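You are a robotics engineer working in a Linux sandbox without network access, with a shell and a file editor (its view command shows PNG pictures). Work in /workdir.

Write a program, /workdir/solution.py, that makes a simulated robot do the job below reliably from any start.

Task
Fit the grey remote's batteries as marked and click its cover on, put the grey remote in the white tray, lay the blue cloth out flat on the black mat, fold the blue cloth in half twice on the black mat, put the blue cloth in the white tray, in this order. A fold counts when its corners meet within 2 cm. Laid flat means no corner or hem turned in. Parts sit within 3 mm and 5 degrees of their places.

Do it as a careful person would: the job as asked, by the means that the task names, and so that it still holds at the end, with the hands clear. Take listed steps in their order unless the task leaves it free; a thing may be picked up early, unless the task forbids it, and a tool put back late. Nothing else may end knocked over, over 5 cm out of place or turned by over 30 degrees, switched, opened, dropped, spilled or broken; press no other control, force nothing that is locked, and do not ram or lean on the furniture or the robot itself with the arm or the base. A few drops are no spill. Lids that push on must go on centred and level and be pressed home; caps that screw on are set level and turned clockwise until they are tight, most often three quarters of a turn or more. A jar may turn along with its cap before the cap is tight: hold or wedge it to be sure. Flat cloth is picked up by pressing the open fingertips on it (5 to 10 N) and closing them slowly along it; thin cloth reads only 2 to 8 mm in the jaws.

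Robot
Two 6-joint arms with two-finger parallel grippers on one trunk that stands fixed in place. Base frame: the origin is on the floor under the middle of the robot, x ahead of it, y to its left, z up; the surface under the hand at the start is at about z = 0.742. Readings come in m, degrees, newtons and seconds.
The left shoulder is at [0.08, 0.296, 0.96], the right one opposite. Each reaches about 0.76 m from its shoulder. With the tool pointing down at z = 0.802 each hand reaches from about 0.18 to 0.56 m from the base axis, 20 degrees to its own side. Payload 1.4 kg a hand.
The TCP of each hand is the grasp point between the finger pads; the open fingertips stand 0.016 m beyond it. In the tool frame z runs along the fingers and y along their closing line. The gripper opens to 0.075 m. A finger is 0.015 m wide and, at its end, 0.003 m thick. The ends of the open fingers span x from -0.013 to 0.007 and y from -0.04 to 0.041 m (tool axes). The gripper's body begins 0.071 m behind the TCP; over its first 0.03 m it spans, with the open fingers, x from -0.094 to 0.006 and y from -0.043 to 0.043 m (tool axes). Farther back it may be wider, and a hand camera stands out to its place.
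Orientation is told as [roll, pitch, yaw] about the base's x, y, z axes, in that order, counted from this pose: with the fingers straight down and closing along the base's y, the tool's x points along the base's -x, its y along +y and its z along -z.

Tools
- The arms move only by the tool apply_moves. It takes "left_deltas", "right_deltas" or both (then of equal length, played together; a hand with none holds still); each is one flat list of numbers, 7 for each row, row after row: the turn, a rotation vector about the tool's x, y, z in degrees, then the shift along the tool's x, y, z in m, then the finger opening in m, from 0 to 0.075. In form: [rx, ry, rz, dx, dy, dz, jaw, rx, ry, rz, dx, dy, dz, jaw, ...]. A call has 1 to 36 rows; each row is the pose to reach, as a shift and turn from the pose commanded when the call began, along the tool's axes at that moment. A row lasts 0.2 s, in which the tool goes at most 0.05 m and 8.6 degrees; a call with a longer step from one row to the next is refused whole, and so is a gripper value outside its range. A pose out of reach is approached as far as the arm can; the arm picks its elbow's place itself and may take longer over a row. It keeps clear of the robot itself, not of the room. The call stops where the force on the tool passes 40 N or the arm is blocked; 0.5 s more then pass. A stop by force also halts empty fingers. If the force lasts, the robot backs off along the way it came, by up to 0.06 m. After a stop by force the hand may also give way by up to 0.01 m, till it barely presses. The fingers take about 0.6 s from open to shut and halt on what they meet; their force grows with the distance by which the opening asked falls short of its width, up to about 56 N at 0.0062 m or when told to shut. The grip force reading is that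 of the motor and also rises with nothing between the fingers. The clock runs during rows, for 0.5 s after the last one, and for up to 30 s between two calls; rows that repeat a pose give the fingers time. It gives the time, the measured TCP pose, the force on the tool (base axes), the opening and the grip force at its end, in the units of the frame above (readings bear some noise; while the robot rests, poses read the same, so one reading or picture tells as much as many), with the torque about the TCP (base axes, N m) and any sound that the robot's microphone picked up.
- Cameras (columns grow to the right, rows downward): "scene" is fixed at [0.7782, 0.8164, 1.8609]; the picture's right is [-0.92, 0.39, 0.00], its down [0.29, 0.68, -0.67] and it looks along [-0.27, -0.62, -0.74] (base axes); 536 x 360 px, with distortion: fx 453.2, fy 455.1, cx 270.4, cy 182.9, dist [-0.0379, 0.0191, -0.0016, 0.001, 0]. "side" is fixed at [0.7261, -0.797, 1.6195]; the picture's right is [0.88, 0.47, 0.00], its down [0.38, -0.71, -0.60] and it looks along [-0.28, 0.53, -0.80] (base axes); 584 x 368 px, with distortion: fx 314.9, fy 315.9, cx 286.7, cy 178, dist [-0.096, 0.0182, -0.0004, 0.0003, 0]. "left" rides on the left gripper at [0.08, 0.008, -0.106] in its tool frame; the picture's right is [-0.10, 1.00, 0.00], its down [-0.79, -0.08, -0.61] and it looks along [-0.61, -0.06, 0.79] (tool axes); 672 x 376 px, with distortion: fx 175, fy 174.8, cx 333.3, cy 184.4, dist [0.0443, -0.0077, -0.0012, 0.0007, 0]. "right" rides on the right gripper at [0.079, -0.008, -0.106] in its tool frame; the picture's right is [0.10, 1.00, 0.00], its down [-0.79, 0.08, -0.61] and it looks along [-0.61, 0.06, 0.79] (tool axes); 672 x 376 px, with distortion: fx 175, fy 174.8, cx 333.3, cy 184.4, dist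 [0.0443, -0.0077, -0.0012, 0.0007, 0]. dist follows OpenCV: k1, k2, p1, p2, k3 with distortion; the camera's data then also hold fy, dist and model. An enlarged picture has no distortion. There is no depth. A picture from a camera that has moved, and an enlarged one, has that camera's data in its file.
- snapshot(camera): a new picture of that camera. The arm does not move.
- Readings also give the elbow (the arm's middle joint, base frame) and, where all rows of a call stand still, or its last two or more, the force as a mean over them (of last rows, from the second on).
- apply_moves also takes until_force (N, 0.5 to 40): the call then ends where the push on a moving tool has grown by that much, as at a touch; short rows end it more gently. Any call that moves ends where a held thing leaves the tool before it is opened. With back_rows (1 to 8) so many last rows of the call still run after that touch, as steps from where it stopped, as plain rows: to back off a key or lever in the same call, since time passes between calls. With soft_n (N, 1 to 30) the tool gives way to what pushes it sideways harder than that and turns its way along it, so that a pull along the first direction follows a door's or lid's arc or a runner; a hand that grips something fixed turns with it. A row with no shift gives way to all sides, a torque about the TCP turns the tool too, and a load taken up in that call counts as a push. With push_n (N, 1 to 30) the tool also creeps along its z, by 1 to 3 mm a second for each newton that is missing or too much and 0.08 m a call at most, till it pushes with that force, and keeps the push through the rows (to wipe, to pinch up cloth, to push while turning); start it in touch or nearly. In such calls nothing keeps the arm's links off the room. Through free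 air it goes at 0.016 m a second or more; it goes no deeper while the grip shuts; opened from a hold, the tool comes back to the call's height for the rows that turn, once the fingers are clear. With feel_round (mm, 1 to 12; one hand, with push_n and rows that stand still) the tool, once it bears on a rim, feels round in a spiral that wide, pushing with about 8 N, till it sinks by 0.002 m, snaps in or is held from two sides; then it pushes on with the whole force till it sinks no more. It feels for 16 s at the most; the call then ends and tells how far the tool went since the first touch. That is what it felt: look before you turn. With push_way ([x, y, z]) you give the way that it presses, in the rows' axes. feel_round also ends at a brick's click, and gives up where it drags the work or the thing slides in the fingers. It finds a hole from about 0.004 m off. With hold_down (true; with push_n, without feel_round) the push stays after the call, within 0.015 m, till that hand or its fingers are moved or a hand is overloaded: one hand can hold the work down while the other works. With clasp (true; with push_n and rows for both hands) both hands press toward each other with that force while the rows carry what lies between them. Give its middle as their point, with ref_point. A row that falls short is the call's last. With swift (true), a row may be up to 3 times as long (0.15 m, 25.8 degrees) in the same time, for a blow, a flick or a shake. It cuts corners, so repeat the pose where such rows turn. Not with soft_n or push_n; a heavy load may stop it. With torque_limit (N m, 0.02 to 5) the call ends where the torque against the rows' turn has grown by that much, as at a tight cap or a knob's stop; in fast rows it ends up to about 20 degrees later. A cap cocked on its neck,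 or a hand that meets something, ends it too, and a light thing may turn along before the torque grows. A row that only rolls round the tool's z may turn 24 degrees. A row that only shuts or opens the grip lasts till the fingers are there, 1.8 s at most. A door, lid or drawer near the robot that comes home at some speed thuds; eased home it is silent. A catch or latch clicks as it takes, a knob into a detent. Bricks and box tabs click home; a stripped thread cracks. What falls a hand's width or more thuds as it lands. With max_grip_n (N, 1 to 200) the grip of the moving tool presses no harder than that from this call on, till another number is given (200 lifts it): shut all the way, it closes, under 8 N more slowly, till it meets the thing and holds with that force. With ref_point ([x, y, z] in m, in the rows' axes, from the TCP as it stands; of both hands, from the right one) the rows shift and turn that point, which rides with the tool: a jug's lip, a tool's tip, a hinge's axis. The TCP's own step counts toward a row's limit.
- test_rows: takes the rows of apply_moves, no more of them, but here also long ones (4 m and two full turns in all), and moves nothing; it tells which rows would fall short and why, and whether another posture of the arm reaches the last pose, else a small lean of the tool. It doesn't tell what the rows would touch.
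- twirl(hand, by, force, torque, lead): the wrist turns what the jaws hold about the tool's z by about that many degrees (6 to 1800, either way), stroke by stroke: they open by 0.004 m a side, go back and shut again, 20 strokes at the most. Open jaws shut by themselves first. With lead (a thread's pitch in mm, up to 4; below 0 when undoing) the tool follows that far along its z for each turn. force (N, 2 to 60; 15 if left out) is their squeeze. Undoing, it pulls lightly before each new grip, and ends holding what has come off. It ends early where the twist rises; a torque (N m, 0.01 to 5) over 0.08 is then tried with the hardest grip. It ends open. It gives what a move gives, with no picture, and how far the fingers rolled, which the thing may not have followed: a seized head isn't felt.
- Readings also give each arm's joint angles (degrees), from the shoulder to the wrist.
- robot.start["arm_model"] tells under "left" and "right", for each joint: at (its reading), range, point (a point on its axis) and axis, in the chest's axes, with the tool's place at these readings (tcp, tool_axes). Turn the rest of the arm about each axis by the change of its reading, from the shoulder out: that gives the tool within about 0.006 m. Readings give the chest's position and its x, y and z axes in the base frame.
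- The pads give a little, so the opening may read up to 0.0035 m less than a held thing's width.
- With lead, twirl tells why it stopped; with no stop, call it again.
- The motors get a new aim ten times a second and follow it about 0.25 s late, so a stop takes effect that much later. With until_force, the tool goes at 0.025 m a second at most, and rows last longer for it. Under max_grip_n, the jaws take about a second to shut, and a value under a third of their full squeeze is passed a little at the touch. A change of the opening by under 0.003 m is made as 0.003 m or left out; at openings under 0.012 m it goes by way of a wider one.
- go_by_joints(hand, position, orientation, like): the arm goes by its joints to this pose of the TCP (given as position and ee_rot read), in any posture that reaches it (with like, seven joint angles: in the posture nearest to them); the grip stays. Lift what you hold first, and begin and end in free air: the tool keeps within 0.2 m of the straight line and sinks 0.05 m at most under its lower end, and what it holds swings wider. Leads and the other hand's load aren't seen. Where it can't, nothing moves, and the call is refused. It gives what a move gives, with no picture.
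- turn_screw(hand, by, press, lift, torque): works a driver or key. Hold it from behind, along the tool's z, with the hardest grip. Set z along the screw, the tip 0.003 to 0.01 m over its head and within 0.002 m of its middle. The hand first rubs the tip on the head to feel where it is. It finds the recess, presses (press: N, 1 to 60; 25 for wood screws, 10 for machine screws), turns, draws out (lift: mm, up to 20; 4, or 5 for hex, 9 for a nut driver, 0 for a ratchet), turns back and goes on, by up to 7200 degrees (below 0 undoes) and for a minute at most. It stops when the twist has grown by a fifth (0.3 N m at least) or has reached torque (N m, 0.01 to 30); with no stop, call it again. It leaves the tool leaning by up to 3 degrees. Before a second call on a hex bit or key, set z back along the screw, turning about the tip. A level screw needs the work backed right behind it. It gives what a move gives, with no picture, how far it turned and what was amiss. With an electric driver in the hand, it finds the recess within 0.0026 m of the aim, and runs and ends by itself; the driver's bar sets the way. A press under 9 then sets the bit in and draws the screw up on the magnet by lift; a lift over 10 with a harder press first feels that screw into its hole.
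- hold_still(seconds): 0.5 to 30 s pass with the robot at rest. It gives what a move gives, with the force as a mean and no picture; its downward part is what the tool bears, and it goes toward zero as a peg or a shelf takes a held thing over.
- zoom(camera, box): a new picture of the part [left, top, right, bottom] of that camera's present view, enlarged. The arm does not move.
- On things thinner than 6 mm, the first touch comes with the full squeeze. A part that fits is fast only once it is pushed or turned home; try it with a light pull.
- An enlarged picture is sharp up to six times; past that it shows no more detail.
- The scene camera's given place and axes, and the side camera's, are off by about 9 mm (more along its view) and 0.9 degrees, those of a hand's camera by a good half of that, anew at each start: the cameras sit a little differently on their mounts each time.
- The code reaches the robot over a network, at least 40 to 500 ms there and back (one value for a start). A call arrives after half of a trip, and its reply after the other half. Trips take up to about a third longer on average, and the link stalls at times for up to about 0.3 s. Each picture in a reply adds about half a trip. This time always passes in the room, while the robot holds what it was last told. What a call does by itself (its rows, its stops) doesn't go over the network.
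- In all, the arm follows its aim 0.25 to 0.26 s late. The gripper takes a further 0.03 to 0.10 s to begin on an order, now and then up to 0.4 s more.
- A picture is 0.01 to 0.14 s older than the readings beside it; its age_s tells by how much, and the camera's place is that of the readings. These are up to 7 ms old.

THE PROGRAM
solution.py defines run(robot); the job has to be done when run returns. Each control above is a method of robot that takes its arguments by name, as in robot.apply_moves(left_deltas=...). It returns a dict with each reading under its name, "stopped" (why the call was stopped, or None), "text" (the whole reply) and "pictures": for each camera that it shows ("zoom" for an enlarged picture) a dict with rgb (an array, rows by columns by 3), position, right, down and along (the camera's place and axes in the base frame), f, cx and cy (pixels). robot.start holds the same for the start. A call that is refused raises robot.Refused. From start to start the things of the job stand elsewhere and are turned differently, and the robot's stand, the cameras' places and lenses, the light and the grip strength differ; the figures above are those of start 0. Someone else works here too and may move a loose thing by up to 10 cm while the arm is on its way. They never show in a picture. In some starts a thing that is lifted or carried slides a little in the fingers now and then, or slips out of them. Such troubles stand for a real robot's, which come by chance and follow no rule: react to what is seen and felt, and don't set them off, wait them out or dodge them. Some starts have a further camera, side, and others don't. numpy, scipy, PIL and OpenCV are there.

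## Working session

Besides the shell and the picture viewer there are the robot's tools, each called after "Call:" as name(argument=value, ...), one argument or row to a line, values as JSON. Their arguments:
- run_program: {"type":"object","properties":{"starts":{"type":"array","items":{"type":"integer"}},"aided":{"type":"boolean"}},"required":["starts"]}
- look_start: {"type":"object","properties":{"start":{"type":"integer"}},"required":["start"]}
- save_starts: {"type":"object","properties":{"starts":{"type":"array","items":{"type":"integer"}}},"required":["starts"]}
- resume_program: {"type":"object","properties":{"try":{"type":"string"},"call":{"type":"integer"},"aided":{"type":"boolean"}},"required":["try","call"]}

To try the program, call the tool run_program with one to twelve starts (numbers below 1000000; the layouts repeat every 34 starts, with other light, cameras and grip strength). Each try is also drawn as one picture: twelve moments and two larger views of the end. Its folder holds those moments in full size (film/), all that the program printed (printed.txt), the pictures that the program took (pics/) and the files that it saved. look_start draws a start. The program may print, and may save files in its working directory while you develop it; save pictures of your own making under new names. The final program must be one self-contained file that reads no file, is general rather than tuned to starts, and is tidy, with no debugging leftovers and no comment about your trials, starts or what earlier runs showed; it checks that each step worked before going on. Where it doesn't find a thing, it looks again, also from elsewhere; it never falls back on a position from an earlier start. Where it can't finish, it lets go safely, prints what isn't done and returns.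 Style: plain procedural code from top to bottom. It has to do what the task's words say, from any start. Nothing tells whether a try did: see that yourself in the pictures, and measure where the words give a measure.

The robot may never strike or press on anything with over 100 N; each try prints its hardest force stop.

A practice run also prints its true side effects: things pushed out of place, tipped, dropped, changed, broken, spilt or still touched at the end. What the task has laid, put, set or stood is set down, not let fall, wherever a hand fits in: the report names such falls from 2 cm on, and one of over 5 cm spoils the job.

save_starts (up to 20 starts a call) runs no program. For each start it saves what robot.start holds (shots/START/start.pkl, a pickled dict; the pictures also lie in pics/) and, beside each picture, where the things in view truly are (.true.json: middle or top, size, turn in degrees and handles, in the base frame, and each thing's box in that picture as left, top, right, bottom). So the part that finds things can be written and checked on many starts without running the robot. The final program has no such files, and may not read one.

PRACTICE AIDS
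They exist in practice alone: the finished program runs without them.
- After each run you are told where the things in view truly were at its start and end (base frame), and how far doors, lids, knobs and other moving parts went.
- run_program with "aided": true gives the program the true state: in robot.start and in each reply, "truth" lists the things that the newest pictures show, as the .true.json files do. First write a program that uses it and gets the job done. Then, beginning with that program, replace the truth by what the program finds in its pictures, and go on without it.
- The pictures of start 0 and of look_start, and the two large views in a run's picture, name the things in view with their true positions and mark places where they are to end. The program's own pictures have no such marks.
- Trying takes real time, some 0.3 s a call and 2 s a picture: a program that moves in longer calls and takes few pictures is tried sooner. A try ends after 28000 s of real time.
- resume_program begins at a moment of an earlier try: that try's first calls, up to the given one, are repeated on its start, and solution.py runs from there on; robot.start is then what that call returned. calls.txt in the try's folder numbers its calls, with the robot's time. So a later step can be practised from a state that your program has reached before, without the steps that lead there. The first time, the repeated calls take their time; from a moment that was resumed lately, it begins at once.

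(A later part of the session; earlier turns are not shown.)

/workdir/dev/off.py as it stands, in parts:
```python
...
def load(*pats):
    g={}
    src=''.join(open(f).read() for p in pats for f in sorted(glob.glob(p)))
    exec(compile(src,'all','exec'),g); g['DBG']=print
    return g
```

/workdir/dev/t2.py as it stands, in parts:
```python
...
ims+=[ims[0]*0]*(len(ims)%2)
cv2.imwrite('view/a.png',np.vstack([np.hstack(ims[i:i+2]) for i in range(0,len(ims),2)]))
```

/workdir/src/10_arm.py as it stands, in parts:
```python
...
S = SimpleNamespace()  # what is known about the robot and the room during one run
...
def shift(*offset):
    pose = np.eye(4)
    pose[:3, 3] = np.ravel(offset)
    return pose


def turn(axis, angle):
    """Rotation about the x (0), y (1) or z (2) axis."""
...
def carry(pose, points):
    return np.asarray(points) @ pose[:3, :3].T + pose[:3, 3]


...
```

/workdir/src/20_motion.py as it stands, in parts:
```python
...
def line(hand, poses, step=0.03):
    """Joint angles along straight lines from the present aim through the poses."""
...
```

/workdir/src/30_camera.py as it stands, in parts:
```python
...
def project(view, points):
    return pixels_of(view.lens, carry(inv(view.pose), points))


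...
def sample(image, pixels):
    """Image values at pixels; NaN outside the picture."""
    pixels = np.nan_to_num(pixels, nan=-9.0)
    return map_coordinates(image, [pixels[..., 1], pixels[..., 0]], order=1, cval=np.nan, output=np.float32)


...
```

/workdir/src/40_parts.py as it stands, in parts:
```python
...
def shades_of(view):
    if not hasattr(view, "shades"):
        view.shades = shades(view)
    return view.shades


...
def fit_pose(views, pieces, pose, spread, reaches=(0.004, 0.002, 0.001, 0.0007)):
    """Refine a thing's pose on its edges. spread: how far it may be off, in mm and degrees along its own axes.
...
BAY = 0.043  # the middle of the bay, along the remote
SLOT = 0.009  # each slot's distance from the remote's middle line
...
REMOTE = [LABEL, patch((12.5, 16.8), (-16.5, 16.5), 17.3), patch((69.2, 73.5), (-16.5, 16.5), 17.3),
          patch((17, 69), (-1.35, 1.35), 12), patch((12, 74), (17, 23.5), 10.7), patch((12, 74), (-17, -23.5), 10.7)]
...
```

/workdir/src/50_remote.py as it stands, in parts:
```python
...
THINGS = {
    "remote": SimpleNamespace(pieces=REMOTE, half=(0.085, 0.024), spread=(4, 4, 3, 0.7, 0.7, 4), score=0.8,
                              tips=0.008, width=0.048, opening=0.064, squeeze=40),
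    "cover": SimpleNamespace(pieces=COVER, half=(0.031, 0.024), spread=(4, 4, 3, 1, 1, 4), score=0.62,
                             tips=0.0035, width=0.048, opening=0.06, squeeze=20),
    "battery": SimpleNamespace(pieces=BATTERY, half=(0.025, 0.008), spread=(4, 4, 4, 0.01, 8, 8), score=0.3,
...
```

```bash
cd /workdir; cat dev/off.py; cat > /tmp/p.py <<'E'
import sys;sys.path.insert(0,'dev')
import off,pickle,glob
G=off.load('src/[1-5]*.py','dev/dbg.py');globals().update(G if isinstance(G,dict) else G.__dict__)
d=pickle.load(open('runs/029_start9/data.pkl','rb'));print(type(d),[type(x) for x in d]);print(type(d[2]),len(d[2]), [ (type(x), len(x) if hasattr(x,'__len__') else '') for x in d[2]]);print(d[2][0] if not hasattr(d[2][0],'rgb') else 'view')
E
python3 /tmp/p.py | cut -c1-200 | head -20; cat dev/e8.py | head -40
```

```text
import sys,glob,pickle,os
os.chdir('/workdir')
def load(*pats):
    g={}
    src=''.join(open(f).read() for p in pats for f in sorted(glob.glob(p)))
    exec(compile(src,'all','exec'),g); g['DBG']=print
    return g
<class 'tuple'> [<class 'list'>, <class 'dict'>, <class 'list'>]
<class 'list'> 4 [(<class 'tuple'>, 4), (<class 'tuple'>, 4), (<class 'tuple'>, 4), (<class 'tuple'>, 4)]
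('grey remote', array([0.3967, 0.0362, 0.753 ]), np.float64(115.58544025403931), namespace(name='left', pose=array([[ 0.9402,  0.2713,  0.2058,  0.3891],
       [ 0.3405, -0.7548, -0.5607,  0.0931],
       [ 0.0032,  0.5973, -0.802 ,  0.919 ],
       [ 0.    ,  0.    ,  0.    ,  1.    ]]), lens=namespace(matrix=array([[337.9,   0. , 394.5],
       [  0. , 337.9, 342.8],
       [  0. ,   0. ,   1. ]]), distortion=array([0., 0., 0., 0., 0.]), size=array([672, 378])), rgb=array([[[ 76,  96,  69],
        [ 87, 107,  80],
        [ 86, 106,  78],
        ...,
        [116, 141, 105],
        [119, 144, 108],
        [118, 144, 107]],

       [[ 81, 101,  74],
        [ 87, 107,  79],
        [ 87, 108,  79],
        ...,
        [118, 142, 106],
def trial(hand,point,yaw,opening,push,mode):
    pose=by_tips(tool(at_height(point,MAT_Z+0.002),yaw,0))
    for lean in range(0,40,3):
        pose=by_tips(tool(at_height(point,MAT_Z+0.002),yaw,lean))
        if room(hand,pose)>5: break
    p=at_height(point,MAT_Z+0.002)
    resync(hand);lead({hand:[(p+0.04*Z,yaw)]},step=0.04,jaws={hand:opening})
    go(hand,shift(0,0,0.005)@pose,shift(0,0,-0.003)@pose,step=0.015,pause=1)
    t0=S.reading['t'];play({hand:[S.command[hand]]*3},push_n=push);log=[]
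    def cl(steps,**k):
        ok=play({hand:[S.command[hand]]*len(steps)},{hand:steps},push_n=push,**k);log.append((ok,round(S.reading['t']-t0,1),gap(hand),S.reading[hand+'_finger_force']))
    if mode=='slow': cl(list(np.arange(opening-.0033,0.008,-.0033)));cl([0])
    if mode=='mid': cl(list(np.arange(opening-.006,0.008,-.006))+[0])
    if mode=='fast': cl([0])
    if mode=='max': cl([0],max_grip_n=40)
    if gap(hand)>0.0005: cl([0])
    lead({hand:[(tips(hand)+0.03*Z,None)]},pause=2);g=gap(hand);f=S.reading[hand+'_finger_force']
    DBG(hand,np.round(point[:2],2),opening,push,mode,log,'->',g,f)
    resync(hand);lead({hand:[(p+0.004*Z,None)]});grip(hand,opening,**({'max_grip_n':200} if mode=='max' else {}));lead({hand:[(p+0.04*Z,None)]},step=0.04)
@guard
def run(robot):
    load_state(robot,'/workdir/runs/017_start1/flat.pkl',180); look('scene')
    m=place(S.mat);P=lambda x,y:np.array([x,y,0])
    travel('left',reach_pose('left',P(.48,.08)+.82*Z,45))
    trial('left',P(.484,.084),45,.06,6,'mid')
    trial('left',P(.40,.098),-90,.04,10,'mid')
    trial('left',P(.31,.098),-90,.04,6,'slow')
    trial('left',P(.497,-.005),0,.04,6,'fast')
    trial('left',P(.40,.0),0,.04,6,'max')
    stand_back(['left']);travel('right',reach_pose('right',P(.48,-.18)+.82*Z,-45))
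    trial('right',P(.493,-.187),-45,.04,10,'slow')
    trial('right',P(.41,-.187),90,.06,6,'fast')
    trial('right',P(.32,-.178),90,.06,6,'max')
    trial('right',P(.505,-.10),0,.04,6,'mid')
    trial('right',P(.38,-.09),0,.075,6,'mid')
    stand_back();survey(m,tag='a1')
```

```bash
cd /workdir; cat >> src/40_parts.py <<'E'
def printed_marks():
    """The drawing on a slot's floor, at 5 pixels a mm about the slot's middle, with its plus end on the right."""
    ink = np.zeros((61, 241), np.float32)
    for x0, x1, y0, y1 in ((-21.8, 18.7, -4.7, -4.7), (-21.8, 18.7, 4.7, 4.7), (-21.8, -21.8, -4.7, 4.7), (18.7, 18.7, -4.7, 4.7),
                           (19, 21.4, -1.4, 1.4), (9.5, 15.1, 0.9, 1.5), (12, 12.6, -1.6, 4), (-19, -13, 0.9, 1.5)):
        ink[round(28.5 + 5 * y0):round(32.5 + 5 * y1), round(118.5 + 5 * x0):round(122.5 + 5 * x1)] = 1
    return cv2.GaussianBlur(ink, (0, 0), 1.5)


def read_marks(view, remote, slot):
    """How much better the slot's drawing fits with plus toward the remote's +x than the other way round."""
    x, y = np.meshgrid(np.arange(-128, 129) / 5000, np.arange(-38, 39) / 5000)
    floor = carry(remote, np.dstack([BAY + x, slot * SLOT + y, np.full(x.shape, 0.0055)]))
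    light = np.log(np.nan_to_num(sample(shades_of(view).light, project(view, floor)), nan=1))
    light = np.uint8(np.clip(128 + 80 * (light - np.median(light)), 0, 255))
    ink = np.minimum(np.abs(light - cv2.medianBlur(light, 31).astype(np.float32)), 20)
    inner = np.s_[14:-14, :]
    scores = [cv2.matchTemplate(ink[inner], np.ascontiguousarray(marks[inner]), cv2.TM_CCOEFF_NORMED).max()
              for marks in (printed_marks(), printed_marks()[::-1, ::-1])]
    S.dbg = (light, ink, scores)
    return scores[0] - scores[1]


E
cat > /tmp/p.py <<'E'
import sys;sys.path.insert(0,'dev')
import off,pickle,glob
G=off.load('src/[1-5]*.py');globals().update(G)
rows=[]
for f in sorted(glob.glob('runs/029_start*/data.pkl')):
    S.__dict__.update(pickle.load(open(f.replace('data','cal'),'rb')))
    d=pickle.load(open(f,'rb'))
    for n,p,yaw,v in d[2]:
        if n!='grey remote':continue
        pose,share=fit_pose([v],REMOTE,shift(p-[0,0,.011])@turn(2,yaw+180),THINGS['remote'].spread,(0.008, 0.005, 0.003, 0.0015, 0.001, 0.0007))
        r=[]
        for slot in(1,-1):
            m=read_marks(v,pose,slot);r+=[S.dbg[0],np.uint8(S.dbg[1]*12)];print(f[9:17],round(share,2),slot,np.round(S.dbg[2],2))
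        rows.append(np.hstack(r))
t=np.zeros_like(rows[0]);t[8:-8,8:249]=printed_marks()[::-1,::-1]*255
cv2.imwrite('view/a.png',np.vstack(rows+[t]))
E
python3 /tmp/p.py
```

```text
start12/ 0.66 1 [0.18 0.42]
start12/ 0.66 -1 [0.15 0.4 ]
start14/ 0.68 1 [0.17 0.42]
start14/ 0.68 -1 [0.14 0.48]
start18/ 0.52 1 [0.19 0.41]
start18/ 0.52 -1 [0.05 0.51]
start20/ 0.78 1 [0.1  0.42]
start20/ 0.78 -1 [0.11 0.4 ]
start26/ 0.62 1 [0.17 0.34]
start26/ 0.62 -1 [0.29 0.43]
start27/ 0.06 1 [0.06 0.08]
start27/ 0.06 -1 [0.24 0.09]
start31/ 0.78 1 [0.2  0.44]
start31/ 0.78 -1 [0.06 0.45]
start9/d 0.83 1 [0.09 0.33]
start9/d 0.83 -1 [0.16 0.42]
```

View /workdir/view/a.png

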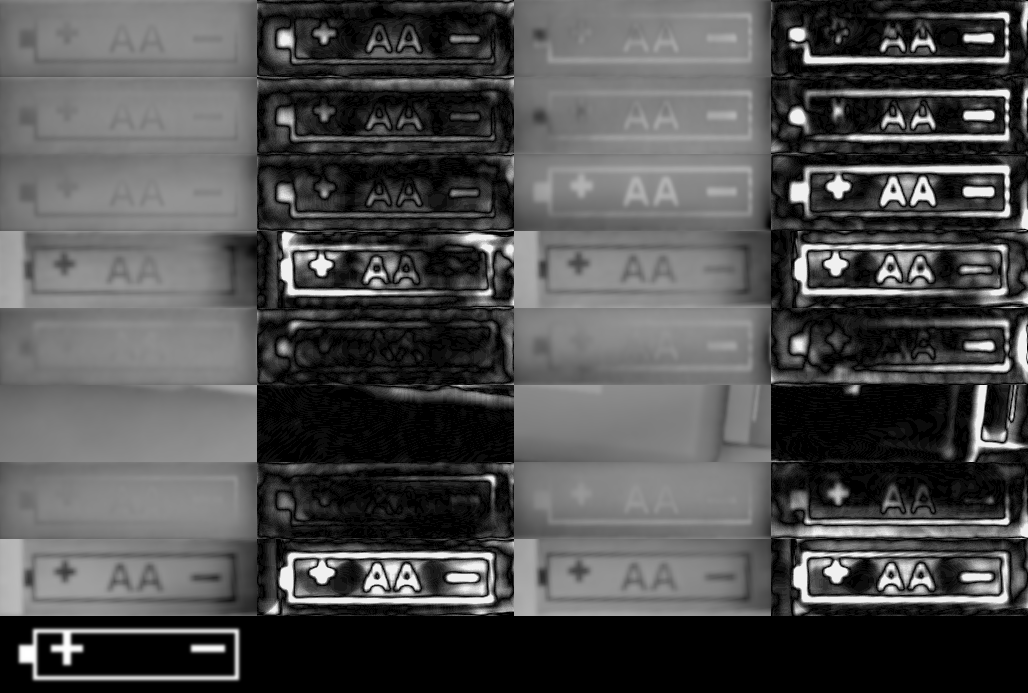

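```bash
cd /workdir; python3 - <<'E'
s=open('src/40_parts.py').read()
s=s.replace("(9.5, 15.1, 0.9, 1.5), (12, 12.6, -1.6, 4), (-19, -13, 0.9, 1.5)","(10.2, 15, 1, 1.6), (12.3, 12.9, -0.6, 3.2), (-18.7, -13, -0.2, 0.4)").replace("    S.dbg = (light, ink, scores)\n","")
open('src/40_parts.py','w').write(s)
E
cat > /tmp/p.py <<'E'
import json,glob,numpy as np,cv2
im=np.full((4*330,9*175,3),255,np.uint8);k=250
for s in range(34):
    T={}
    for f in glob.glob(f'shots/{s}/pics/*.true.json'):
        d=json.load(open(f));d=d if isinstance(d,list) else d.get('things',d)
        for t in d: T[(t['name'],tuple(t.get('centre') or t.get('top')))]=t
    ox,oy=s%9*175,s//9*330
    P=lambda x,y:(int(ox+(x-.1)*k),int(oy+(0.6-y)*k))
    cv2.line(im,P(.165,.44),P(.165,-.44),(0,0,0),2);cv2.putText(im,str(s),(ox+120,oy+20),0,.6,(0,0,0))
    for y in(.3,-.3): cv2.ellipse(im,P(.06,y),(int(.5*k),)*2,0,-70,70,(200,200,200))
    for (n,c),t in T.items():
        size={'black mat':(.42,.42),'grey remote':(.17,.048),'red battery':(.05,.014),'battery cover':(.061,.048),'white tray':(.31,.21),'battery rest':(.1,.08)}.get(n)
        col={'black mat':(0,0,0),'grey remote':(90,90,90),'red battery':(0,0,255),'battery cover':(0,160,0),'white tray':(200,100,200),'battery rest':(0,170,230)}.get(n)
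        if size: cv2.polylines(im,[np.array([P(*p) for p in cv2.boxPoints((c[:2],size,t['yaw']))])],True,col)
        elif n=='blue cloth': cv2.circle(im,P(*c[:2]),int(.1*k),(255,100,0))
cv2.imwrite('view/a.png',im)
E
python3 /tmp/p.py
```

```text
(no output)
```

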